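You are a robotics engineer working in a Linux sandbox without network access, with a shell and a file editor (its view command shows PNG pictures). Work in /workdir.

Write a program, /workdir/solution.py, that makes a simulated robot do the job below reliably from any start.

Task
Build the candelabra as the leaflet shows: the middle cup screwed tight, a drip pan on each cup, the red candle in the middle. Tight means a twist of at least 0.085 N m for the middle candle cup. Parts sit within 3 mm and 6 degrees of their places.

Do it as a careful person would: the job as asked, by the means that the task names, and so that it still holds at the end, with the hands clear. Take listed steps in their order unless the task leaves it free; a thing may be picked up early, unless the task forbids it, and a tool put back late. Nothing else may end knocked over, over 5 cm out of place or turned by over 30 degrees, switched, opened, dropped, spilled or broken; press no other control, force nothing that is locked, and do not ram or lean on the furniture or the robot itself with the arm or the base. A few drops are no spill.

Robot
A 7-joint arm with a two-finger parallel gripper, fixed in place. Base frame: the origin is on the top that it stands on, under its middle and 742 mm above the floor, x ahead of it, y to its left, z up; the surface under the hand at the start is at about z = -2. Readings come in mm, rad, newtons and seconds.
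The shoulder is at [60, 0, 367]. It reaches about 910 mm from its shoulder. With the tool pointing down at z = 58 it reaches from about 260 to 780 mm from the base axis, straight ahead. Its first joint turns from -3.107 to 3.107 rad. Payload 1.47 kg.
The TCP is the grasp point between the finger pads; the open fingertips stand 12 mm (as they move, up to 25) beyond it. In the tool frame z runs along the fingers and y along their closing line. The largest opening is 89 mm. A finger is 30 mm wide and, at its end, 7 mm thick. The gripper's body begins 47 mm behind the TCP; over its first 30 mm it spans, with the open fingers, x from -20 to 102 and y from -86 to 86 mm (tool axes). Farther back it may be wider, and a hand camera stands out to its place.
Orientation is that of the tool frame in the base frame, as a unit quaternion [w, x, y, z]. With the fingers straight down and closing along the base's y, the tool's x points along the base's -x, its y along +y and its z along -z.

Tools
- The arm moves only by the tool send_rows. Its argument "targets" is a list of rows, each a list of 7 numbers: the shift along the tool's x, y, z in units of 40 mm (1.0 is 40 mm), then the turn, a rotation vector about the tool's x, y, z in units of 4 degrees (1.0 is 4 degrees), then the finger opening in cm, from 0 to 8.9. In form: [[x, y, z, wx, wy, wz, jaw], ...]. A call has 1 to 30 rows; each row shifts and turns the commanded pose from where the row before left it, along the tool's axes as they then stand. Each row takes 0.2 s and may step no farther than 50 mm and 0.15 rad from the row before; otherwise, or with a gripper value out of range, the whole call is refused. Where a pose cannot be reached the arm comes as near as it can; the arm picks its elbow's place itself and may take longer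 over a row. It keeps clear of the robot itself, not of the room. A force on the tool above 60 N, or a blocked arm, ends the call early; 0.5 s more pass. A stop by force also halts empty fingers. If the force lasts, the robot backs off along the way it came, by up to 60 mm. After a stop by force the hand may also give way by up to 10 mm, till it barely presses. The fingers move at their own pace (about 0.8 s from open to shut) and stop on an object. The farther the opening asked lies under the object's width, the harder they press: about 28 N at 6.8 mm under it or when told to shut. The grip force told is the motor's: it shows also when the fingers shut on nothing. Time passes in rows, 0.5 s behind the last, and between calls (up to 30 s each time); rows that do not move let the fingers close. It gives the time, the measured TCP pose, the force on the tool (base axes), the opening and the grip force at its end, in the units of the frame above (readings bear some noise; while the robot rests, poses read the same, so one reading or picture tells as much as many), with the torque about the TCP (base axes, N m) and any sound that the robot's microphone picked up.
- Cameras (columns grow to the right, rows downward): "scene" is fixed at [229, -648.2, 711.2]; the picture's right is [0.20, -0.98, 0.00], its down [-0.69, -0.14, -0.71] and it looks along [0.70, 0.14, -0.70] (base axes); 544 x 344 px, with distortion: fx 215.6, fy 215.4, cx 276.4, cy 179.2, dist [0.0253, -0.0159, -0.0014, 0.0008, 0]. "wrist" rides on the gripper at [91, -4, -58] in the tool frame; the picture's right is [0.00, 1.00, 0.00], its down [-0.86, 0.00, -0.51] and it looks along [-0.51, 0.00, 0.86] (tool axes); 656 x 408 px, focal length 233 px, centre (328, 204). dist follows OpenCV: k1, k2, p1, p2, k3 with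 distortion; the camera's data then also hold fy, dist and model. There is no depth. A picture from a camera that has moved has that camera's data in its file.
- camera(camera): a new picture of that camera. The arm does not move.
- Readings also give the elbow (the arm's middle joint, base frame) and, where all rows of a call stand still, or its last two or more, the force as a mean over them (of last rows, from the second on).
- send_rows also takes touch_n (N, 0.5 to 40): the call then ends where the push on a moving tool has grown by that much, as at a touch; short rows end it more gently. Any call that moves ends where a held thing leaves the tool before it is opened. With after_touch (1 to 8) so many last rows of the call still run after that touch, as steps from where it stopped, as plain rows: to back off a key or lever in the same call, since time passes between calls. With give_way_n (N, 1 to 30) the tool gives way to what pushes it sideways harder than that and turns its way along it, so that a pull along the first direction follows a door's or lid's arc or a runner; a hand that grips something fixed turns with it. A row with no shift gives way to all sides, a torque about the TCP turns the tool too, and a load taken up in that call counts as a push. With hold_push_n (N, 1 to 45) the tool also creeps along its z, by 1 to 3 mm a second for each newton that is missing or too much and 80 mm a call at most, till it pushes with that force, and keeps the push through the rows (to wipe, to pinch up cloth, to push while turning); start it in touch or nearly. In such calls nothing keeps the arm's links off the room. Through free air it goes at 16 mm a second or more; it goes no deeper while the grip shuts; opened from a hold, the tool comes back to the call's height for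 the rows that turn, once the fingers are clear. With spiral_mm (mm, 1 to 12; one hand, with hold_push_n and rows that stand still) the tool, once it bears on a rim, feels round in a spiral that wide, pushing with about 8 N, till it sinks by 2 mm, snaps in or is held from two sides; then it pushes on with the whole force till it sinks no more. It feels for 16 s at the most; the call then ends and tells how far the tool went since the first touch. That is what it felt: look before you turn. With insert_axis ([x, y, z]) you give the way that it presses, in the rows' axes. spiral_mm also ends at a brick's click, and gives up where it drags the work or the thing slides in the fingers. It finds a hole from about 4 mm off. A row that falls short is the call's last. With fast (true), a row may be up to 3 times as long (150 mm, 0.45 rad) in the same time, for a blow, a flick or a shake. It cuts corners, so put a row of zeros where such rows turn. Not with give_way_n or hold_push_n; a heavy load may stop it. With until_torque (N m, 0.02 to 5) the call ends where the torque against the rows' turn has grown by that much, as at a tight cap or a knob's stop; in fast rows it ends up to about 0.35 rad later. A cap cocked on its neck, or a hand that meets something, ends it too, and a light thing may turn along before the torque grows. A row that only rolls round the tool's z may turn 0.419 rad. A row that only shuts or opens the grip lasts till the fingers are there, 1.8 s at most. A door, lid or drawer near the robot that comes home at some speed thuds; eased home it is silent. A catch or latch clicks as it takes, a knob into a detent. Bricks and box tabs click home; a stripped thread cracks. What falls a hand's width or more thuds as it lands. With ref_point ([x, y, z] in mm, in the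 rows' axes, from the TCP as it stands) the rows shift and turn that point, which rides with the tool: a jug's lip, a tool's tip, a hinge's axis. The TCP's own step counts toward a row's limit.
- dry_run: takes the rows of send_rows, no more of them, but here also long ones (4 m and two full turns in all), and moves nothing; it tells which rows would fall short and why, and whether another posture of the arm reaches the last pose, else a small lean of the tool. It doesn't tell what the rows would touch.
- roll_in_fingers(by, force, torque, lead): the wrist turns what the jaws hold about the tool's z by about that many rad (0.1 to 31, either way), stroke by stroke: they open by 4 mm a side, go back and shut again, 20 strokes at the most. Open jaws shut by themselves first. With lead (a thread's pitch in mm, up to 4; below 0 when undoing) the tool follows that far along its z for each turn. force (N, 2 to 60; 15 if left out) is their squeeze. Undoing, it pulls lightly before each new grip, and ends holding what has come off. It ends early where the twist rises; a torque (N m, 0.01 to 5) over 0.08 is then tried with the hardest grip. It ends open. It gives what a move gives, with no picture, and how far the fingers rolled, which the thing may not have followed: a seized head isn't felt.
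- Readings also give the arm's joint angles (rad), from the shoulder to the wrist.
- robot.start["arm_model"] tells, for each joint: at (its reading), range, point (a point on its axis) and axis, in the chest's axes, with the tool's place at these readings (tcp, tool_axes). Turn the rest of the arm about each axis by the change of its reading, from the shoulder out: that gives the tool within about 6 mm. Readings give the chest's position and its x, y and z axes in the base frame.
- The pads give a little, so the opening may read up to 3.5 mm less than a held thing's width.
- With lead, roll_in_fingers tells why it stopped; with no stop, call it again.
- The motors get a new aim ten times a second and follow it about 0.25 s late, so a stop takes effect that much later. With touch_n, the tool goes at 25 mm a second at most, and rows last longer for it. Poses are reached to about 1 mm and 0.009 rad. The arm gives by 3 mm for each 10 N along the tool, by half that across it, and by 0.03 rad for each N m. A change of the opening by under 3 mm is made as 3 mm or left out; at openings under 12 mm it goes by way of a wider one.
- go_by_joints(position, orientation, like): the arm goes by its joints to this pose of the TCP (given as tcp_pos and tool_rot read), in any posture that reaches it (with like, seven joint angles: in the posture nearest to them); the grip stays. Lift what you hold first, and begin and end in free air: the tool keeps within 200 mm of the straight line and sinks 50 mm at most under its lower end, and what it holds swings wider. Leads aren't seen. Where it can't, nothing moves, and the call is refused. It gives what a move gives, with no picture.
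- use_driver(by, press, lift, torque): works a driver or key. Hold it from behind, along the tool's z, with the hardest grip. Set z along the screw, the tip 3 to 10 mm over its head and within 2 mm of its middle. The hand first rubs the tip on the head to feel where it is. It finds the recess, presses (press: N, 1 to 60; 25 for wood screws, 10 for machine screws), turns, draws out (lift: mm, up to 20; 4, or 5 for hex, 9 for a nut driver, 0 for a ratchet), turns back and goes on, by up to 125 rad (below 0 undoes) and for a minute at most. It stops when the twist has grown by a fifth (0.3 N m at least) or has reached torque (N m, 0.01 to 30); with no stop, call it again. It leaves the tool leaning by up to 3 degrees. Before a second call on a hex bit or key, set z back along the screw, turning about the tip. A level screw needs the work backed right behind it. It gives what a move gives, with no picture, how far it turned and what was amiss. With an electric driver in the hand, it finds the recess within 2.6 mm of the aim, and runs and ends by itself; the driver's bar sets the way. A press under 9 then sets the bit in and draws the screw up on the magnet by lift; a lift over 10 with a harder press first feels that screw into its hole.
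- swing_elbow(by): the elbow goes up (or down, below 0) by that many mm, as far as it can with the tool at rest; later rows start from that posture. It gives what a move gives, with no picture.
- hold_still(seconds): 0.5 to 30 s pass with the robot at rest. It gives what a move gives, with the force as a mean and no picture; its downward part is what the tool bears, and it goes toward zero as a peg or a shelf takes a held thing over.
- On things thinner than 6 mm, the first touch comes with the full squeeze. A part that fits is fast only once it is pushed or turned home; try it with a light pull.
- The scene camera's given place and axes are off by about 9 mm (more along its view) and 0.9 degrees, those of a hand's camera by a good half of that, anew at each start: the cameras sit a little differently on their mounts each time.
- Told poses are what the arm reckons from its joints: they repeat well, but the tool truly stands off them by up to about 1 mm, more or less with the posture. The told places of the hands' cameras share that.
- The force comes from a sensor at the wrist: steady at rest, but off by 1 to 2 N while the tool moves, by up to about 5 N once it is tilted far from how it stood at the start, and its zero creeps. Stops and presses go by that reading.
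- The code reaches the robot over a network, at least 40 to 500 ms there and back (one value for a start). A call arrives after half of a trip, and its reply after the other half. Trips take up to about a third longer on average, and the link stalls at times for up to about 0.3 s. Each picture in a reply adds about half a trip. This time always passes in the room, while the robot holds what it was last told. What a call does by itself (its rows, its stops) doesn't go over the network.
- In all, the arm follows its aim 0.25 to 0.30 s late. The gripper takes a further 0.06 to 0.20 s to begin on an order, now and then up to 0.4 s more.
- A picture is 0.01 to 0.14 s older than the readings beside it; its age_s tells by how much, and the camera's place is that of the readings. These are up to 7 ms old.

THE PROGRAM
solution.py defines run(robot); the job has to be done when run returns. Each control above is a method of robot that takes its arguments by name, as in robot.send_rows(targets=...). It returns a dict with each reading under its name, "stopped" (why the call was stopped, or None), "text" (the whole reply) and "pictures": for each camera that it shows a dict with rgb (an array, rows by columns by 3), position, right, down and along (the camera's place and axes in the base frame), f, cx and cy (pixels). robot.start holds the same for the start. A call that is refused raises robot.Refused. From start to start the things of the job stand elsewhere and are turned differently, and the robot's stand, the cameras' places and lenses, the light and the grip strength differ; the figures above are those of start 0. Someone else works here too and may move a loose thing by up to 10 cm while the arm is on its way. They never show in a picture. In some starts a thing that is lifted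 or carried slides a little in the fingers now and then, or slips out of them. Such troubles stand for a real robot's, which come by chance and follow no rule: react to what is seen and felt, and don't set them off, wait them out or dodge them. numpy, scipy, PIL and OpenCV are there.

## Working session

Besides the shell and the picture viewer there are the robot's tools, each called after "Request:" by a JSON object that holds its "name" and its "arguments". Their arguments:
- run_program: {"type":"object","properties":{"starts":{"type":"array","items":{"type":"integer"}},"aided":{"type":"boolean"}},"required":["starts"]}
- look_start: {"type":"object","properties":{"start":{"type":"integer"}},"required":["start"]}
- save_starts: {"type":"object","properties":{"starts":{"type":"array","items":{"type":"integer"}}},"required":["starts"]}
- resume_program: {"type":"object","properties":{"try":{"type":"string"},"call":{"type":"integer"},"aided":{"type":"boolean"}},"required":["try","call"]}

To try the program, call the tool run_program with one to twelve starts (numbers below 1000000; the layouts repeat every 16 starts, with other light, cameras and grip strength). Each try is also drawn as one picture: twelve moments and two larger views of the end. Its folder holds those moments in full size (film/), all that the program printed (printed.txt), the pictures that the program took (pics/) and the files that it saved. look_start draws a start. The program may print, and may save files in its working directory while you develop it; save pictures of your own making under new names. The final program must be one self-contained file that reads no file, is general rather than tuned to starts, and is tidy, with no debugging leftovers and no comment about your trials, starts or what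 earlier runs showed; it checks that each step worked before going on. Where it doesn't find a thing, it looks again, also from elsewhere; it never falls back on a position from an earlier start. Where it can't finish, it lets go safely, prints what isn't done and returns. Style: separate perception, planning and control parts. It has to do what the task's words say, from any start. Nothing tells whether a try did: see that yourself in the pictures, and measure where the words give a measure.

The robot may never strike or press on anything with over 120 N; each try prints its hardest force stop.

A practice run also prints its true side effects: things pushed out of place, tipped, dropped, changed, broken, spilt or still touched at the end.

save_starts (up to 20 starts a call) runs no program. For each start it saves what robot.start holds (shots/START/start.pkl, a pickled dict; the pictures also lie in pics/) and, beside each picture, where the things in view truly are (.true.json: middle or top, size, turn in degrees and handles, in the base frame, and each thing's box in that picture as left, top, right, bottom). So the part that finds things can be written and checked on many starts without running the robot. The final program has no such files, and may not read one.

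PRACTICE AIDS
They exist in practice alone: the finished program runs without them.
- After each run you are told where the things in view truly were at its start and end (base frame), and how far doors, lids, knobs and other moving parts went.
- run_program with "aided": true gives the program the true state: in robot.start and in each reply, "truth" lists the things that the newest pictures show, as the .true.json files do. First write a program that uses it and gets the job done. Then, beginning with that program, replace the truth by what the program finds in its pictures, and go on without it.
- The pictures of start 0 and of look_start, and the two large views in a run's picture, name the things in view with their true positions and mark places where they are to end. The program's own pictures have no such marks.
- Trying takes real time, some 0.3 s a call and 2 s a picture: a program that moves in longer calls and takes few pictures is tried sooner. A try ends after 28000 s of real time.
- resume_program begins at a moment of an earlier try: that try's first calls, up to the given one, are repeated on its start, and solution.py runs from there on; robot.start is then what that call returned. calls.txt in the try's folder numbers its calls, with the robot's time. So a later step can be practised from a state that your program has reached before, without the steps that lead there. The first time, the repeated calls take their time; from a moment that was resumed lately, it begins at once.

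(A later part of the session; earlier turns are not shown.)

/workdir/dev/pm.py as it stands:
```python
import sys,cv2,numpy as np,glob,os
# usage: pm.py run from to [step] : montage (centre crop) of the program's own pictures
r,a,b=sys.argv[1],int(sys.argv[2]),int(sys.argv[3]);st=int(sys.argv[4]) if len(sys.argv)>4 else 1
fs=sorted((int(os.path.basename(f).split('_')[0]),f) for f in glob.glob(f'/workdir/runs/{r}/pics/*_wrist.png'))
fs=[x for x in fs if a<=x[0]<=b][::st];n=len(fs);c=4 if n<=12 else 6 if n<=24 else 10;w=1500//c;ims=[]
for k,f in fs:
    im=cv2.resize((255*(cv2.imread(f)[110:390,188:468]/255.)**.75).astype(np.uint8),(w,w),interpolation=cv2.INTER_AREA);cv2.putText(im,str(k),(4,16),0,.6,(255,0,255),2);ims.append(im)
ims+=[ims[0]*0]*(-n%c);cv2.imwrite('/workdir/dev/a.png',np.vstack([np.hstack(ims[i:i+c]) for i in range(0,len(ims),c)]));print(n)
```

View /workdir/dev/a.png

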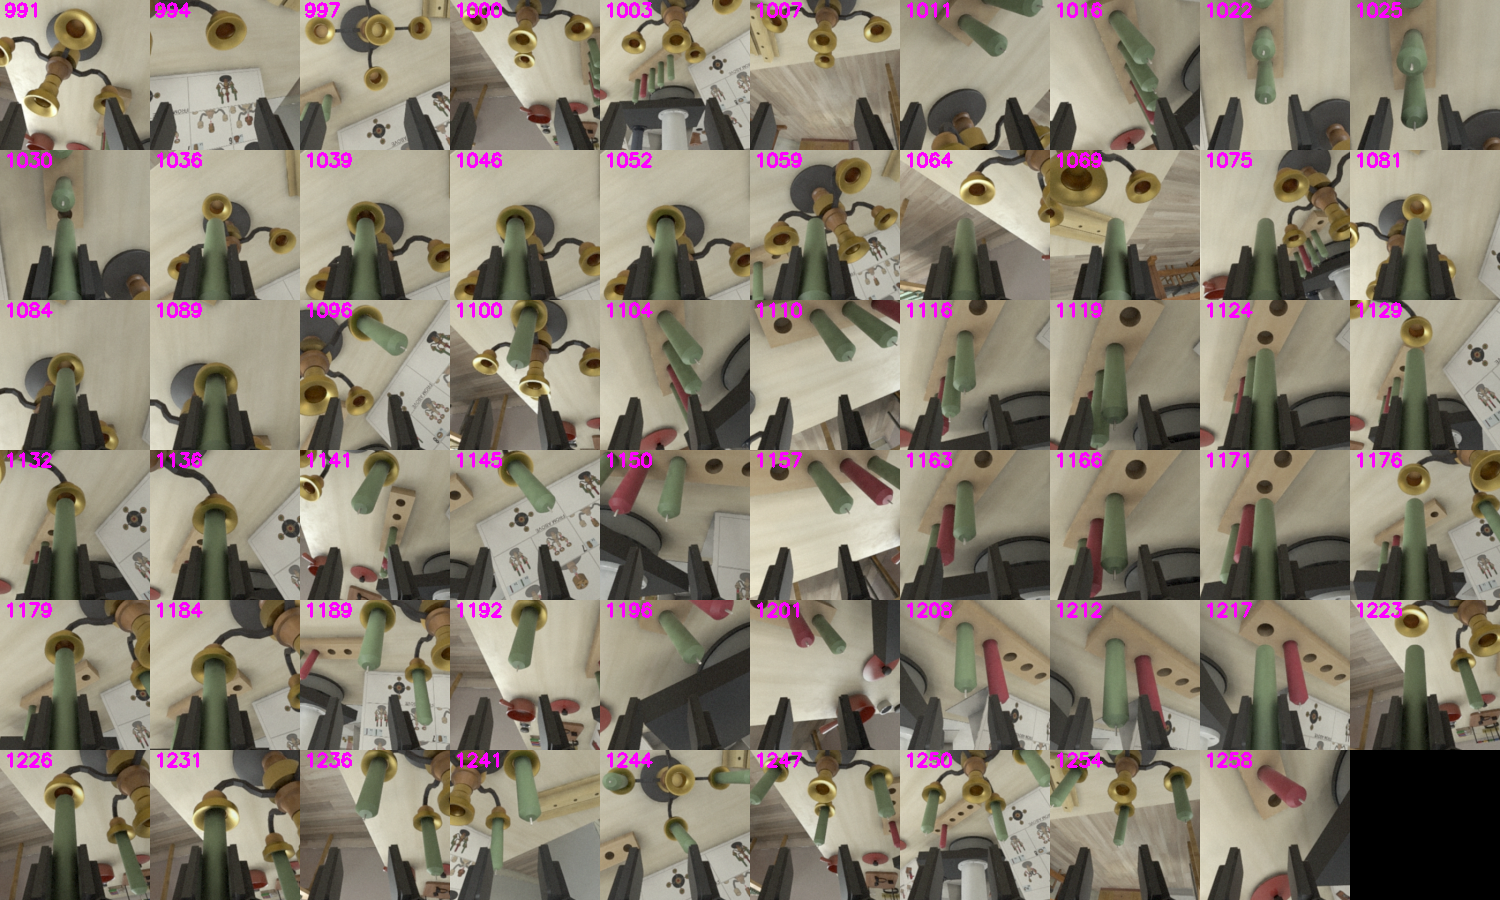

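View /workdir/dev/b.png

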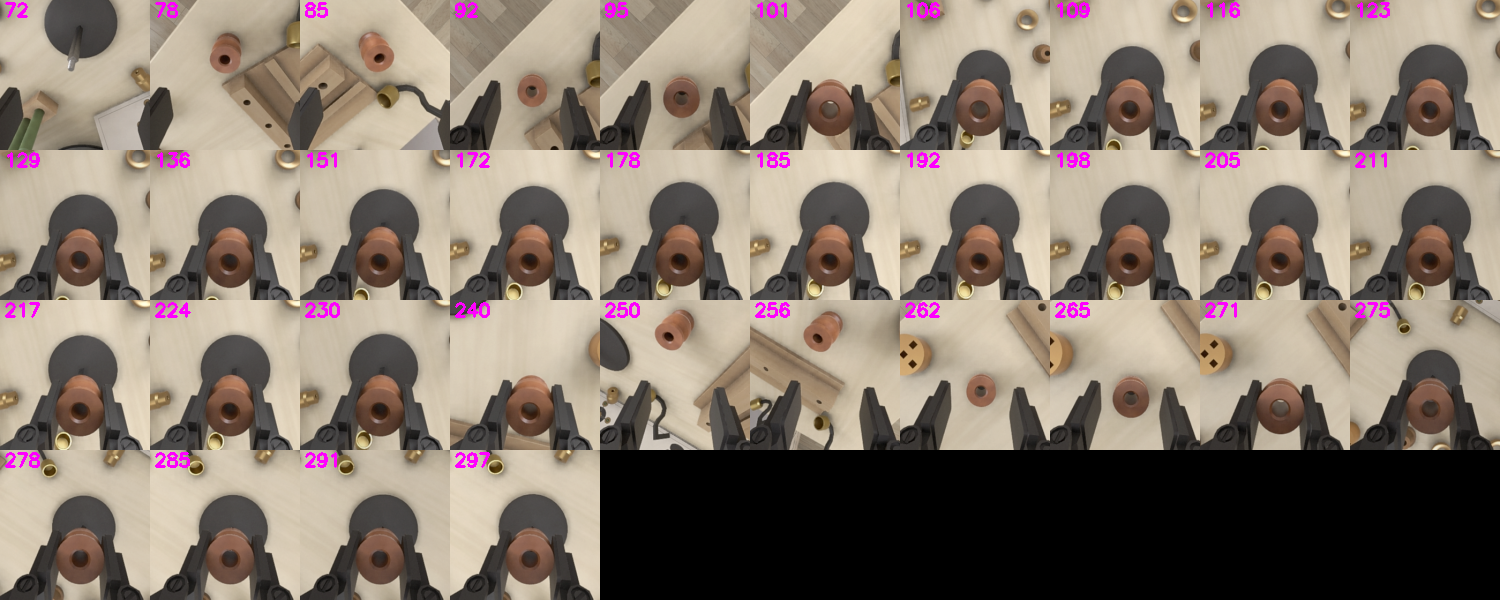

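Request:
{"name": "run_program", "arguments": {"starts": [67,68,69,70,72,76,78,82,83,84,85,86], "aided": false}}

```text
start 67: the program ran to its end; ended at 2588 s after 1352 calls; force stops 0; side effects: none; picture: runs/040_start67/film.png
truly, at the start (base frame, mm): candelabra foot middle [509.0, 61.0, 63.0], turned 60.0 degrees; wooden column middle [505.0, 248.0, 15.0], turned -97.0 degrees; brass hub middle [713.0, 90.0, 8.0], turned 77.0 degrees; candle arm middle [725.0, -167.0, 29.0], turned 94.0 degrees; candle arm middle [577.0, -90.0, 25.0], turned 178.0 degrees; candle arm middle [820.0, 60.0, 22.0], turned -62.0 degrees; candle arm middle [582.0, -176.0, 25.0], turned 133.0 degrees; flanged wooden collar middle [393.0, 414.0, 9.0], turned -15.0 degrees; drip pan middle [360.0, 0.0, 1.0], turned -121.0 degrees; green candle middle [244.0, 143.0, 54.0], turned 58.0 degrees; drip pan middle [421.0, 265.0, 1.0], turned 137.0 degrees; green candle middle [282.0, 118.0, 54.0], turned -125.0 degrees; drip pan middle [342.0, 351.0, 1.0], turned 80.0 degrees; green candle middle [166.0, 194.0, 54.0], turned 29.0 degrees; drip pan middle [361.0, 186.0, 1.0], turned -96.0 degrees; green candle middle [321.0, 93.0, 54.0], turned 80.0 degrees
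truly, at the end (base frame, mm): candelabra foot middle [511.0, 61.0, 63.0], turned 48.0 degrees; wooden column middle [511.0, 61.0, 31.0], turned 100.0 degrees; brass hub middle [511.0, 61.0, 67.0], turned 48.0 degrees; candle arm middle [466.0, 101.0, 85.0], turned 138.0 degrees; candle arm middle [470.0, 15.0, 82.0], turned -132.0 degrees; candle arm middle [552.0, 105.0, 85.0], turned 48.0 degrees; candle arm middle [556.0, 20.0, 82.0], turned -42.0 degrees; flanged wooden collar middle [511.0, 61.0, 104.0], turned -156.0 degrees; drip pan middle [581.0, -3.0, 114.0], turned -148.0 degrees; green candle middle [448.0, -12.0, 147.0], turned -38.0 degrees; drip pan middle [442.0, 123.0, 118.0], turned 90.0 degrees; green candle middle [575.0, 128.0, 151.0], turned 89.0 degrees; drip pan middle [449.0, -10.0, 114.0], turned 32.0 degrees; green candle middle [581.0, -5.0, 147.0], turned -52.0 degrees; drip pan middle [512.0, 60.0, 159.0], turned -95.0 degrees; green candle middle [441.0, 122.0, 151.0], turned 127.0 degrees
Trying again: the drip pan was moved.
Trying again: there is no free way for the arm.
Trying again: there is no free way for the arm.
Trying again: there is no free way for the arm.
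Trying again: there is no free way for the arm.
Trying again: there is no way to take the drip pan.
The candelabra is built, and each part was seen to sit in its place.

start 68: the program ran to its end; ended at 3370 s after 1558 calls; force stops 0; side effects: none; picture: runs/040_start68/film.png
truly, at the start (base frame, mm): candelabra foot middle [577.0, -192.0, 64.0], turned 118.0 degrees; wooden column middle [630.0, 32.0, 17.0], turned 107.0 degrees; brass hub middle [527.0, -367.0, 11.0], turned 35.0 degrees; candle arm middle [869.0, -262.0, 27.0], turned 80.0 degrees; candle arm middle [687.0, -117.0, 27.0], turned -76.0 degrees; candle arm middle [623.0, -422.0, 27.0], turned 2.0 degrees; candle arm middle [744.0, -460.0, 27.0], turned -110.0 degrees; flanged wooden collar middle [395.0, -133.0, 11.0], turned 2.0 degrees; drip pan middle [513.0, 37.0, 4.0], turned -127.0 degrees; green candle middle [369.0, 28.0, 55.0], turned -43.0 degrees; drip pan middle [463.0, 108.0, 4.0], turned -135.0 degrees; green candle middle [399.0, -7.0, 55.0], turned -34.0 degrees; drip pan middle [378.0, 208.0, 4.0], turned 124.0 degrees; green candle middle [311.0, 96.0, 55.0], turned 47.0 degrees; drip pan middle [496.0, -304.0, 4.0], turned 152.0 degrees; green candle middle [428.0, -41.0, 55.0], turned 96.0 degrees
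truly, at the end (base frame, mm): candelabra foot middle [576.0, -191.0, 64.0], turned 103.0 degrees; wooden column middle [576.0, -191.0, 32.0], turned -153.0 degrees; brass hub middle [576.0, -191.0, 68.0], turned 13.0 degrees; candle arm middle [634.0, -178.0, 83.0], turned 13.0 degrees; candle arm middle [589.0, -249.0, 83.0], turned -77.0 degrees; candle arm middle [518.0, -205.0, 86.0], turned -167.0 degrees; candle arm middle [563.0, -133.0, 86.0], turned 103.0 degrees; flanged wooden collar middle [576.0, -191.0, 105.0], turned -55.0 degrees; drip pan middle [667.0, -172.0, 114.0], turned -149.0 degrees; green candle middle [558.0, -102.0, 150.0], turned -35.0 degrees; drip pan middle [557.0, -101.0, 118.0], turned 178.0 degrees; green candle middle [488.0, -213.0, 150.0], turned -53.0 degrees; drip pan middle [597.0, -282.0, 114.0], turned 119.0 degrees; green candle middle [598.0, -282.0, 146.0], turned -129.0 degrees; drip pan middle [575.0, -191.0, 158.0], turned 170.0 degrees; green candle middle [668.0, -172.0, 146.0], turned 99.0 degrees
The candelabra is built, and each part was seen to sit in its place.

start 69: the program ran to its end; ended at 2598 s after 1332 calls; force stops 0; side effects: none; picture: runs/040_start69/film.png
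truly, at the start (base frame, mm): candelabra foot middle [393.0, 397.0, 56.0], turned 99.0 degrees; wooden column middle [756.0, 245.0, 12.0], turned 81.0 degrees; brass hub middle [268.0, 536.0, 5.0], turned -83.0 degrees; candle arm middle [770.0, 451.0, 18.0], turned 121.0 degrees; candle arm middle [680.0, 202.0, 21.0], turned -17.0 degrees; candle arm middle [541.0, 508.0, 21.0], turned 38.0 degrees; candle arm middle [648.0, 303.0, 29.0], turned -114.0 degrees; flanged wooden collar middle [395.0, 260.0, 6.0], turned 175.0 degrees; drip pan middle [436.0, 489.0, -1.0], turned 108.0 degrees; green candle middle [135.0, 261.0, 48.0], turned 161.0 degrees; drip pan middle [238.0, 333.0, -1.0], turned -166.0 degrees; green candle middle [92.0, 262.0, 48.0], turned -57.0 degrees; drip pan middle [63.0, 432.0, -1.0], turned -57.0 degrees; green candle middle [49.0, 263.0, 48.0], turned -102.0 degrees; drip pan middle [480.0, 224.0, -1.0], turned 131.0 degrees; green candle middle [177.0, 260.0, 48.0], turned -4.0 degrees
truly, at the end (base frame, mm): candelabra foot middle [396.0, 396.0, 56.0], turned 64.0 degrees; wooden column middle [395.0, 396.0, 26.0], turned -52.0 degrees; brass hub middle [396.0, 396.0, 59.0], turned 154.0 degrees; candle arm middle [420.0, 446.0, 76.0], turned 64.0 degrees; candle arm middle [345.0, 420.0, 76.0], turned 154.0 degrees; candle arm middle [446.0, 372.0, 74.0], turned -26.0 degrees; candle arm middle [371.0, 345.0, 74.0], turned -116.0 degrees; flanged wooden collar middle [396.0, 396.0, 94.0], turned 66.0 degrees; drip pan middle [475.0, 358.0, 103.0], turned 80.0 degrees; green candle middle [358.0, 315.0, 134.0], turned -170.0 degrees; drip pan middle [434.0, 473.0, 107.0], turned 168.0 degrees; green candle middle [434.0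, 473.0, 138.0], turned 133.0 degrees; drip pan middle [359.0, 317.0, 103.0], turned -97.0 degrees; green candle middle [475.0, 357.0, 134.0], turned -115.0 degrees; drip pan middle [318.0, 432.0, 106.0], turned 154.0 degrees; green candle middle [317.0, 432.0, 138.0], turned 26.0 degrees
Trying again: the hub was moved.
Trying again: the drip pan left the fingers.
The candelabra is built, and each part was seen to sit in its place.

start 70: the program ran to its end; ended at 2337 s after 1214 calls; force stops 0; side effects: none; picture: runs/040_start70/film.png
truly, at the start (base frame, mm): candelabra foot middle [457.0, 360.0, 66.0], turned 69.0 degrees; wooden column middle [573.0, 207.0, 20.0], turned 180.0 degrees; brass hub middle [491.0, 519.0, 14.0], turned -1.0 degrees; candle arm middle [725.0, 519.0, 30.0], turned -176.0 degrees; candle arm middle [730.0, 412.0, 39.0], turned 169.0 degrees; candle arm middle [600.0, 374.0, 30.0], turned -97.0 degrees; candle arm middle [723.0, 230.0, 30.0], turned -1.0 degrees; flanged wooden collar middle [266.0, 353.0, 14.0], turned 72.0 degrees; drip pan middle [336.0, 469.0, 7.0], turned -176.0 degrees; green candle middle [192.0, 260.0, 58.0], turned 1.0 degrees; drip pan middle [247.0, 473.0, 7.0], turned -156.0 degrees; green candle middle [148.0, 261.0, 58.0], turned -159.0 degrees; drip pan middle [58.0, 445.0, 7.0], turned -152.0 degrees; green candle middle [236.0, 259.0, 58.0], turned 174.0 degrees; drip pan middle [387.0, 194.0, 7.0], turned -18.0 degrees; green candle middle [281.0, 258.0, 58.0], turned -29.0 degrees
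truly, at the end (base frame, mm): candelabra foot middle [458.0, 363.0, 66.0], turned 29.0 degrees; wooden column middle [457.0, 363.0, 35.0], turned -70.0 degrees; brass hub middle [458.0, 363.0, 70.0], turned -61.0 degrees; candle arm middle [508.0, 391.0, 87.0], turned 29.0 degrees; candle arm middle [429.0, 414.0, 87.0], turned 119.0 degrees; candle arm middle [486.0, 312.0, 85.0], turned -61.0 degrees; candle arm middle [407.0, 334.0, 85.0], turned -151.0 degrees; flanged wooden collar middle [457.0, 363.0, 106.0], turned 13.0 degrees; drip pan middle [458.0, 364.0, 158.0], turned -172.0 degrees; green candle middle [536.0, 405.0, 151.0], turned -152.0 degrees; drip pan middle [536.0, 405.0, 119.0], turned 179.0 degrees; green candle middle [501.0, 282.0, 147.0], turned -81.0 degrees; drip pan middle [502.0, 284.0, 115.0], turned 177.0 degrees; green candle middle [412.0, 440.0, 151.0], turned 178.0 degrees; drip pan middle [379.0, 317.0, 115.0], turned -4.0 degrees; green candle middle [378.0, 317.0, 147.0], turned -4.0 degrees
Trying again: the drip pan was moved.
The candelabra is built, and each part was seen to sit in its place.

start 72: the program ran to its end; ended at 2542 s after 1320 calls; force stops 0; side effects: none; picture: runs/040_start72/film.png
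truly, at the start (base frame, mm): candelabra foot middle [539.0, -79.0, 68.0], turned 133.0 degrees; wooden column middle [576.0, -224.0, 18.0], turned 126.0 degrees; brass hub middle [450.0, -231.0, 11.0], turned 125.0 degrees; candle arm middle [808.0, -60.0, 29.0], turned 147.0 degrees; candle arm middle [791.0, -318.0, 29.0], turned 29.0 degrees; candle arm middle [677.0, -147.0, 25.0], turned -133.0 degrees; candle arm middle [573.0, -316.0, 25.0], turned -53.0 degrees; flanged wooden collar middle [573.0, 66.0, 12.0], turned -146.0 degrees; drip pan middle [452.0, 5.0, 4.0], turned -46.0 degrees; green candle middle [328.0, -32.0, 59.0], turned -80.0 degrees; drip pan middle [494.0, 66.0, 4.0], turned 96.0 degrees; green candle middle [285.0, -11.0, 59.0], turned 88.0 degrees; drip pan middle [327.0, 212.0, 4.0], turned -7.0 degrees; green candle middle [372.0, -53.0, 59.0], turned -48.0 degrees; drip pan middle [647.0, -16.0, 4.0], turned 3.0 degrees; green candle middle [415.0, -74.0, 59.0], turned -144.0 degrees
truly, at the end (base frame, mm): candelabra foot middle [539.0, -78.0, 68.0], turned 124.0 degrees; wooden column middle [539.0, -79.0, 35.0], turned 6.0 degrees; brass hub middle [539.0, -78.0, 72.0], turned 34.0 degrees; candle arm middle [592.0, -43.0, 89.0], turned 34.0 degrees; candle arm middle [576.0, -131.0, 89.0], turned -56.0 degrees; candle arm middle [487.0, -114.0, 91.0], turned -146.0 degrees; candle arm middle [504.0, -26.0, 92.0], turned 124.0 degrees; flanged wooden collar middle [539.0, -79.0, 112.0], turned -148.0 degrees; drip pan middle [623.0, -23.0, 122.0], turned -58.0 degrees; green candle middle [460.0, -135.0, 161.0], turned -101.0 degrees; drip pan middle [540.0, -79.0, 169.0], turned 48.0 degrees; green candle middle [624.0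, -23.0, 157.0], turned 95.0 degrees; drip pan middle [597.0, -161.0, 122.0], turned -41.0 degrees; green candle middle [486.0, 3.0, 161.0], turned -33.0 degrees; drip pan middle [486.0, 3.0, 126.0], turned 7.0 degrees; green candle middle [598.0, -161.0, 157.0], turned -154.0 degrees
Trying again: a part is not where it was.
Trying again: the drip pan was moved.
The candelabra is built, and each part was seen to sit in its place.

start 76: the program ran to its end; ended at 2275 s after 1214 calls; force stops 0; side effects: none; picture: runs/040_start76/film.png
truly, at the start (base frame, mm): candelabra foot middle [558.0, -4.0, 66.0], turned -127.0 degrees; wooden column middle [407.0, -6.0, 20.0], turned 53.0 degrees; brass hub middle [649.0, 41.0, 13.0], turned -76.0 degrees; candle arm middle [863.0, -60.0, 26.0], turned -34.0 degrees; candle arm middle [880.0, -167.0, 30.0], turned 47.0 degrees; candle arm middle [592.0, -345.0, 30.0], turned 161.0 degrees; candle arm middle [759.0, -260.0, 30.0], turned -15.0 degrees; flanged wooden collar middle [557.0, -158.0, 14.0], turned 94.0 degrees; drip pan middle [491.0, 96.0, 6.0], turned -20.0 degrees; green candle middle [280.0, 137.0, 57.0], turned -56.0 degrees; drip pan middle [423.0, 145.0, 6.0], turned 73.0 degrees; green candle middle [312.0, 106.0, 57.0], turned -7.0 degrees; drip pan middle [294.0, 306.0, 6.0], turned 52.0 degrees; green candle middle [216.0, 200.0, 57.0], turned -180.0 degrees; drip pan middle [604.0, 148.0, 6.0], turned 76.0 degrees; green candle middle [344.0, 74.0, 57.0], turned -67.0 degrees
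truly, at the end (base frame, mm): candelabra foot middle [557.0, -4.0, 66.0], turned -135.0 degrees; wooden column middle [557.0, -4.0, 35.0], turned 68.0 degrees; brass hub middle [557.0, -4.0, 70.0], turned -45.0 degrees; candle arm middle [516.0, 39.0, 85.0], turned 135.0 degrees; candle arm middle [599.0, 38.0, 85.0], turned 45.0 degrees; candle arm middle [515.0, -45.0, 88.0], turned -135.0 degrees; candle arm middle [599.0, -45.0, 87.0], turned -45.0 degrees; flanged wooden collar middle [558.0, -4.0, 107.0], turned 95.0 degrees; drip pan middle [622.0, -68.0, 119.0], turned -33.0 degrees; green candle middle [493.0, 64.0, 148.0], turned -108.0 degrees; drip pan middle [558.0, -4.0, 159.0], turned 51.0 degrees; green candle middle [492.0, -66.0, 152.0], turned 8.0 degrees; drip pan middle [494.0, 62.0, 116.0], turned 14.0 degrees; green candle middle [623.0, 63.0, 148.0], turned 128.0 degrees; drip pan middle [493.0, -67.0, 119.0], turned 61.0 degrees; green candle middle [622.0, -67.0, 152.0], turned 144.0 degrees
The candelabra is built, and each part was seen to sit in its place.

start 78: the program ran to its end; ended at 2942 s after 1538 calls; force stops 0; side effects: none; picture: runs/040_start78/film.png
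truly, at the start (base frame, mm): candelabra foot middle [523.0, -1.0, 73.0], turned -137.0 degrees; wooden column middle [727.0, 102.0, 22.0], turned -41.0 degrees; brass hub middle [643.0, 139.0, 15.0], turned 160.0 degrees; candle arm middle [829.0, -108.0, 33.0], turned 74.0 degrees; candle arm middle [635.0, -273.0, 33.0], turned -44.0 degrees; candle arm middle [467.0, 231.0, 33.0], turned 146.0 degrees; candle arm middle [578.0, -76.0, 10.0], turned 23.0 degrees; flanged wooden collar middle [420.0, -56.0, 15.0], turned -127.0 degrees; drip pan middle [383.0, 154.0, 7.0], turned -46.0 degrees; green candle middle [273.0, 124.0, 64.0], turned 173.0 degrees; drip pan middle [394.0, 303.0, 7.0], turned 137.0 degrees; green candle middle [234.0, 156.0, 64.0], turned 8.0 degrees; drip pan middle [259.0, 379.0, 7.0], turned 108.0 degrees; green candle middle [196.0, 187.0, 64.0], turned 25.0 degrees; drip pan middle [235.0, 50.0, 7.0], turned 65.0 degrees; green candle middle [350.0, 62.0, 64.0], turned 53.0 degrees
truly, at the end (base frame, mm): candelabra foot middle [523.0, 0.0, 73.0], turned -142.0 degrees; wooden column middle [523.0, 0.0, 39.0], turned -176.0 degrees; brass hub middle [523.0, 0.0, 78.0], turned 38.0 degrees; candle arm middle [471.0, -40.0, 97.0], turned -142.0 degrees; candle arm middle [563.0, -51.0, 97.0], turned -52.0 degrees; candle arm middle [483.0, 52.0, 95.0], turned 128.0 degrees; candle arm middle [575.0, 40.0, 95.0], turned 38.0 degrees; flanged wooden collar middle [523.0, 0.0, 118.0], turned -112.0 degrees; drip pan middle [523.0, -1.0, 176.0], turned -81.0 degrees; green candle middle [273.0, 124.0, 64.0], turned 173.0 degrees; drip pan middle [585.0, -80.0, 132.0], turned 92.0 degrees; green candle middle [234.0, 156.0, 64.0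], turned 8.0 degrees; drip pan middle [604.0, 63.0, 128.0], turned 53.0 degrees; green candle middle [196.0, 187.0, 64.0], turned 25.0 degrees; drip pan middle [152.0, 90.0, 7.0], turned 65.0 degrees; green candle middle [350.0, 62.0, 64.0], turned 53.0 degrees
Trying again: the fingers missed the arm.
Trying again: the arm left the fingers.
Trying again: there is no way to take the drip pan.
Trying again: the drip pan was moved.
Trying again: there is no way to take the drip pan.
Trying again: there is no way to take the drip pan.
Stopped: too many tries have failed. Not done: drip pan on the third arm, green candle on the first arm, green candle on the second arm, green candle on the third arm, green candle on the fourth arm, red candle on the middle cup.

start 82: the program ran to its end; ended at 2498 s after 1332 calls; force stops 0; side effects: none; picture: runs/040_start82/film.png
truly, at the start (base frame, mm): candelabra foot middle [325.0, -273.0, 61.0], turned 176.0 degrees; wooden column middle [506.0, -549.0, 17.0], turned 15.0 degrees; brass hub middle [520.0, -369.0, 10.0], turned -179.0 degrees; candle arm middle [206.0, -629.0, 26.0], turned 118.0 degrees; candle arm middle [321.0, -673.0, 26.0], turned -151.0 degrees; candle arm middle [516.0, -632.0, 6.0], turned 162.0 degrees; candle arm middle [242.0, -411.0, 26.0], turned 57.0 degrees; flanged wooden collar middle [458.0, -260.0, 11.0], turned 175.0 degrees; drip pan middle [523.0, -163.0, 4.0], turned -21.0 degrees; green candle middle [252.0, -96.0, 53.0], turned 178.0 degrees; drip pan middle [466.0, -46.0, 4.0], turned 121.0 degrees; green candle middle [251.0, 33.0, 53.0], turned -34.0 degrees; drip pan middle [483.0, 96.0, 4.0], turned -137.0 degrees; green candle middle [250.0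, 76.0, 53.0], turned 45.0 degrees; drip pan middle [446.0, -182.0, 4.0], turned -102.0 degrees; green candle middle [252.0, -53.0, 53.0], turned -157.0 degrees
truly, at the end (base frame, mm): candelabra foot middle [325.0, -272.0, 61.0], turned 161.0 degrees; wooden column middle [325.0, -272.0, 31.0], turned 117.0 degrees; brass hub middle [325.0, -272.0, 65.0], turned 161.0 degrees; candle arm middle [307.0, -325.0, 81.0], turned -109.0 degrees; candle arm middle [272.0, -254.0, 81.0], turned 161.0 degrees; candle arm middle [344.0, -219.0, 79.0], turned 71.0 degrees; candle arm middle [379.0, -291.0, 79.0], turned -19.0 degrees; flanged wooden collar middle [325.0, -272.0, 100.0], turned 142.0 degrees; drip pan middle [244.0, -243.0, 112.0], turned -65.0 degrees; green candle middle [244.0, -243.0, 143.0], turned 168.0 degrees; drip pan middle [409.0, -301.0, 108.0], turned 93.0 degrees; green candle middle [356.0, -188.0, 139.0], turned 129.0 degrees; drip pan middle [355.0, -190.0, 108.0], turned -170.0 degrees; green candle middle [410.0, -301.0, 139.0], turned -9.0 degrees; drip pan middle [325.0, -273.0, 150.0], turned -111.0 degrees; green candle middle [299.0, -354.0, 143.0], turned -146.0 degrees
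Trying again: a part is not where it was.
The candelabra is built, and each part was seen to sit in its place.

start 83: the program ran to its end; ended at 2161 s after 1197 calls; force stops 0; side effects: none; picture: runs/040_start83/film.png
truly, at the start (base frame, mm): candelabra foot middle [509.0, 61.0, 63.0], turned 60.0 degrees; wooden column middle [505.0, 248.0, 15.0], turned -97.0 degrees; brass hub middle [713.0, 90.0, 8.0], turned 77.0 degrees; candle arm middle [725.0, -167.0, 29.0], turned 94.0 degrees; candle arm middle [578.0, -90.0, 25.0], turned 178.0 degrees; candle arm middle [827.0, 48.0, 25.0], turned -62.0 degrees; candle arm middle [583.0, -176.0, 25.0], turned 133.0 degrees; flanged wooden collar middle [393.0, 414.0, 9.0], turned -15.0 degrees; drip pan middle [360.0, 0.0, 1.0], turned -121.0 degrees; green candle middle [244.0, 143.0, 54.0], turned 58.0 degrees; drip pan middle [421.0, 265.0, 1.0], turned 137.0 degrees; green candle middle [282.0, 118.0, 54.0], turned -125.0 degrees; drip pan middle [342.0, 351.0, 1.0], turned 80.0 degrees; green candle middle [166.0, 194.0, 54.0], turned 29.0 degrees; drip pan middle [361.0, 186.0, 1.0], turned -96.0 degrees; green candle middle [321.0, 93.0, 54.0], turned 80.0 degrees
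truly, at the end (base frame, mm): candelabra foot middle [509.0, 61.0, 63.0], turned 54.0 degrees; wooden column middle [509.0, 61.0, 31.0], turned 99.0 degrees; brass hub middle [509.0, 61.0, 67.0], turned 144.0 degrees; candle arm middle [544.0, 109.0, 85.0], turned 54.0 degrees; candle arm middle [473.0, 11.0, 82.0], turned -126.0 degrees; candle arm middle [558.0, 24.0, 82.0], turned -36.0 degrees; candle arm middle [460.0, 96.0, 85.0], turned 144.0 degrees; flanged wooden collar middle [508.0, 60.0, 104.0], turned -11.0 degrees; drip pan middle [509.0, 61.0, 159.0], turned -51.0 degrees; green candle middle [586.0, 3.0, 147.0], turned 31.0 degrees; drip pan middle [433.0, 114.0, 118.0], turned 130.0 degrees; green candle middle [564.0, 135.0, 151.0], turned 81.0 degrees; drip pan middle [454.0, -17.0, 114.0], turned 23.0 degrees; green candle middle [454.0, -18.0, 147.0], turned -65.0 degrees; drip pan middle [564.0, 135.0, 118.0], turned -118.0 degrees; green candle middle [433.0, 114.0, 151.0], turned 131.0 degrees
The candelabra is built, and each part was seen to sit in its place.

start 84: the program ran to its end; ended at 3867 s after 2014 calls; force stops 0; side effects: none; picture: runs/040_start84/film.png
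truly, at the start (base frame, mm): candelabra foot middle [577.0, -192.0, 64.0], turned 118.0 degrees; wooden column middle [630.0, 32.0, 17.0], turned 107.0 degrees; brass hub middle [527.0, -367.0, 11.0], turned 35.0 degrees; candle arm middle [868.0, -264.0, 27.0], turned 80.0 degrees; candle arm middle [688.0, -123.0, 27.0], turned -76.0 degrees; candle arm middle [611.0, -421.0, 24.0], turned 1.0 degrees; candle arm middle [742.0, -464.0, 27.0], turned -110.0 degrees; flanged wooden collar middle [395.0, -133.0, 11.0], turned 2.0 degrees; drip pan middle [513.0, 37.0, 4.0], turned -127.0 degrees; green candle middle [369.0, 28.0, 55.0], turned -43.0 degrees; drip pan middle [463.0, 108.0, 4.0], turned -135.0 degrees; green candle middle [399.0, -7.0, 55.0], turned -34.0 degrees; drip pan middle [378.0, 208.0, 4.0], turned 124.0 degrees; green candle middle [311.0, 96.0, 55.0], turned 47.0 degrees; drip pan middle [496.0, -304.0, 4.0], turned 152.0 degrees; green candle middle [428.0, -41.0, 55.0], turned 96.0 degrees
truly, at the end (base frame, mm): candelabra foot middle [574.0, -194.0, 64.0], turned 86.0 degrees; wooden column middle [574.0, -194.0, 33.0], turned -169.0 degrees; brass hub middle [574.0, -194.0, 68.0], turned 86.0 degrees; candle arm middle [634.0, -198.0, 83.0], turned -4.0 degrees; candle arm middle [570.0, -253.0, 83.0], turned -94.0 degrees; candle arm middle [515.0, -190.0, 86.0], turned 176.0 degrees; candle arm middle [579.0, -135.0, 86.0], turned 86.0 degrees; flanged wooden collar middle [574.0, -194.0, 105.0], turned -56.0 degrees; drip pan middle [668.0, -202.0, 114.0], turned -136.0 degrees; green candle middle [369.0, 28.0, 55.0], turned -43.0 degrees; drip pan middle [484.0, -189.0, 118.0], turned 176.0 degrees; green candle middle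 [399.0, -7.0, 55.0], turned -36.0 degrees; drip pan middle [569.0, -287.0, 114.0], turned 146.0 degrees; green candle middle [311.0, 96.0, 55.0], turned 47.0 degrees; drip pan middle [575.0, -193.0, 158.0], turned 168.0 degrees; green candle middle [428.0, -40.0, 55.0], turned 92.0 degrees
Trying again: the hand met something.
Trying again: a part is not where it was.
Stopped: too many tries have failed. Not done: green candle on the first arm, green candle on the second arm, green candle on the third arm, green candle on the fourth arm, red candle on the middle cup.

start 85: the program ran to its end; ended at 2372 s after 1235 calls; force stops 0; side effects: none; picture: runs/040_start85/film.png
truly, at the start (base frame, mm): candelabra foot middle [393.0, 397.0, 56.0], turned 99.0 degrees; wooden column middle [756.0, 245.0, 12.0], turned 81.0 degrees; brass hub middle [267.0, 536.0, 5.0], turned -83.0 degrees; candle arm middle [762.0, 463.0, 21.0], turned 121.0 degrees; candle arm middle [680.0, 202.0, 21.0], turned -17.0 degrees; candle arm middle [542.0, 509.0, 21.0], turned 38.0 degrees; candle arm middle [648.0, 307.0, 29.0], turned -108.0 degrees; flanged wooden collar middle [395.0, 260.0, 6.0], turned 175.0 degrees; drip pan middle [436.0, 489.0, -1.0], turned 108.0 degrees; green candle middle [135.0, 261.0, 48.0], turned 161.0 degrees; drip pan middle [238.0, 333.0, -1.0], turned -166.0 degrees; green candle middle [92.0, 262.0, 48.0], turned -57.0 degrees; drip pan middle [63.0, 432.0, -1.0], turned -57.0 degrees; green candle middle [49.0, 263.0, 48.0], turned -102.0 degrees; drip pan middle [479.0, 224.0, -1.0], turned 131.0 degrees; green candle middle [177.0, 260.0, 48.0], turned -4.0 degrees
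truly, at the end (base frame, mm): candelabra foot middle [393.0, 397.0, 56.0], turned 91.0 degrees; wooden column middle [393.0, 397.0, 26.0], turned -25.0 degrees; brass hub middle [393.0, 397.0, 59.0], turned -89.0 degrees; candle arm middle [395.0, 341.0, 74.0], turned -89.0 degrees; candle arm middle [337.0, 396.0, 76.0], turned -179.0 degrees; candle arm middle [450.0, 398.0, 74.0], turned 1.0 degrees; candle arm middle [392.0, 453.0, 76.0], turned 91.0 degrees; flanged wooden collar middle [393.0, 397.0, 94.0], turned 168.0 degrees; drip pan middle [397.0, 309.0, 103.0], turned 90.0 degrees; green candle middle [307.0, 394.0, 138.0], turned -167.0 degrees; drip pan middle [394.0, 398.0, 145.0], turned -177.0 degrees; green candle middle [482.0, 398.0, 134.0], turned -111.0 degrees; drip pan middle [481.0, 398.0, 103.0], turned -116.0 degrees; green candle middle [397.0, 309.0, 134.0], turned -88.0 degrees; drip pan middle [392.0, 484.0, 107.0], turned 149.0 degrees; green candle middle [392.0, 484.0, 138.0], turned -129.0 degrees
The candelabra is built, and each part was seen to sit in its place.

start 86: the program ran to its end; ended at 2050 s after 1097 calls; force stops 0; side effects: none; picture: runs/040_start86/film.png
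truly, at the start (base frame, mm): candelabra foot middle [457.0, 360.0, 66.0], turned 69.0 degrees; wooden column middle [573.0, 207.0, 20.0], turned 180.0 degrees; brass hub middle [491.0, 519.0, 14.0], turned -1.0 degrees; candle arm middle [731.0, 520.0, 30.0], turned -176.0 degrees; candle arm middle [730.0, 412.0, 39.0], turned 168.0 degrees; candle arm middle [600.0, 376.0, 30.0], turned -97.0 degrees; candle arm middle [694.0, 230.0, 27.0], turned -1.0 degrees; flanged wooden collar middle [266.0, 353.0, 14.0], turned 71.0 degrees; drip pan middle [336.0, 469.0, 7.0], turned -176.0 degrees; green candle middle [192.0, 260.0, 58.0], turned 1.0 degrees; drip pan middle [247.0, 473.0, 7.0], turned -156.0 degrees; green candle middle [148.0, 260.0, 58.0], turned -159.0 degrees; drip pan middle [58.0, 445.0, 7.0], turned -152.0 degrees; green candle middle [236.0, 259.0, 58.0], turned 174.0 degrees; drip pan middle [387.0, 194.0, 7.0], turned -18.0 degrees; green candle middle [281.0, 258.0, 58.0], turned -29.0 degrees
truly, at the end (base frame, mm): candelabra foot middle [455.0, 357.0, 66.0], turned 51.0 degrees; wooden column middle [455.0, 357.0, 35.0], turned -42.0 degrees; brass hub middle [455.0, 357.0, 70.0], turned -39.0 degrees; candle arm middle [491.0, 402.0, 87.0], turned 51.0 degrees; candle arm middle [409.0, 393.0, 87.0], turned 141.0 degrees; candle arm middle [500.0, 320.0, 85.0], turned -39.0 degrees; candle arm middle [418.0, 311.0, 85.0], turned -129.0 degrees; flanged wooden collar middle [455.0, 357.0, 106.0], turned 20.0 degrees; drip pan middle [455.0, 358.0, 158.0], turned 147.0 degrees; green candle middle [398.0, 284.0, 147.0], turned 35.0 degrees; drip pan middle [385.0, 412.0, 118.0], turned -173.0 degrees; green candle middle [526.0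, 298.0, 148.0], turned -132.0 degrees; drip pan middle [526.0, 299.0, 115.0], turned 154.0 degrees; green candle middle [384.0, 411.0, 151.0], turned -176.0 degrees; drip pan middle [399.0, 285.0, 115.0], turned -71.0 degrees; green candle middle [512.0, 425.0, 151.0], turned -38.0 degrees
The candelabra is built, and each part was seen to sit in its place.
```

```bash
cd /workdir
sed -i 's/cv2.imread(f)\[110:390,188:468\]/cv2.imread(f)[crop]/; s/,(w,w),/,(w,w if C else w*408\/\/656),/; s/^r,a,b=/C=not os.environ.get("F");crop=np.s_[110:390,188:468] if C else np.s_[:]\nr,a,b=/' dev/pm.py; ls runs/040_start84/pics/*_wrist.png | sed 's/.*pics\///; s/_.*//' | sort -n | tail -n 1; F=1 python3 dev/pm.py 040_start78 1570 1700; cp dev/a.png dev/b.png; F=1 python3 dev/pm.py 040_start84 1000 2200 10
```

```text
2089
8
29
```

View /workdir/dev/a.png

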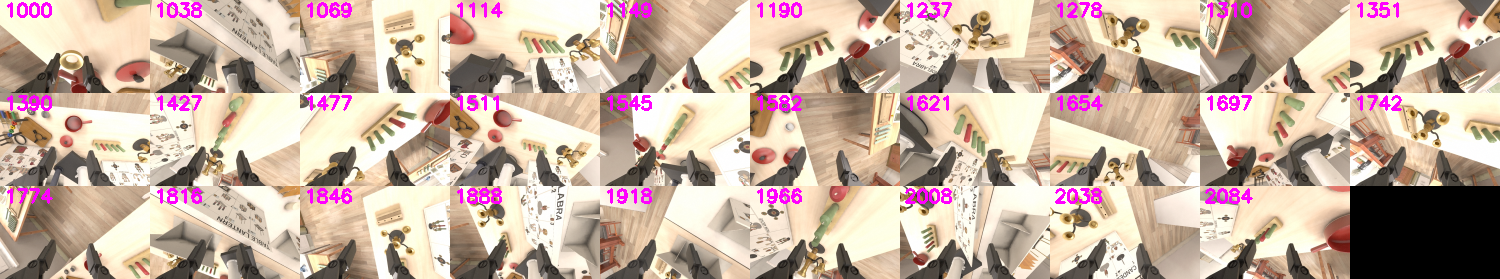

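View /workdir/dev/b.png

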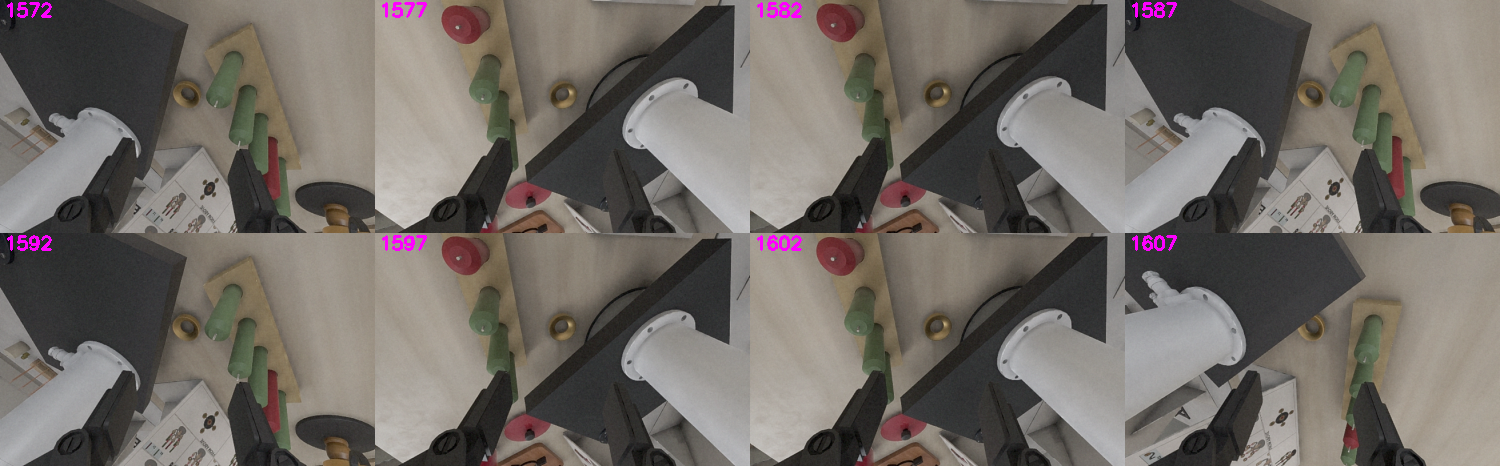

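Request:
{"name": "save_starts", "arguments": {"starts": [67,68,78,84]}}

```text
shots/67: start.pkl, pics/000_scene.true.json, pics/000_wrist.true.json
shots/68: start.pkl, pics/000_scene.true.json, pics/000_wrist.true.json
shots/78: start.pkl, pics/000_scene.true.json, pics/000_wrist.true.json
shots/84: start.pkl, pics/000_scene.true.json, pics/000_wrist.true.json
```

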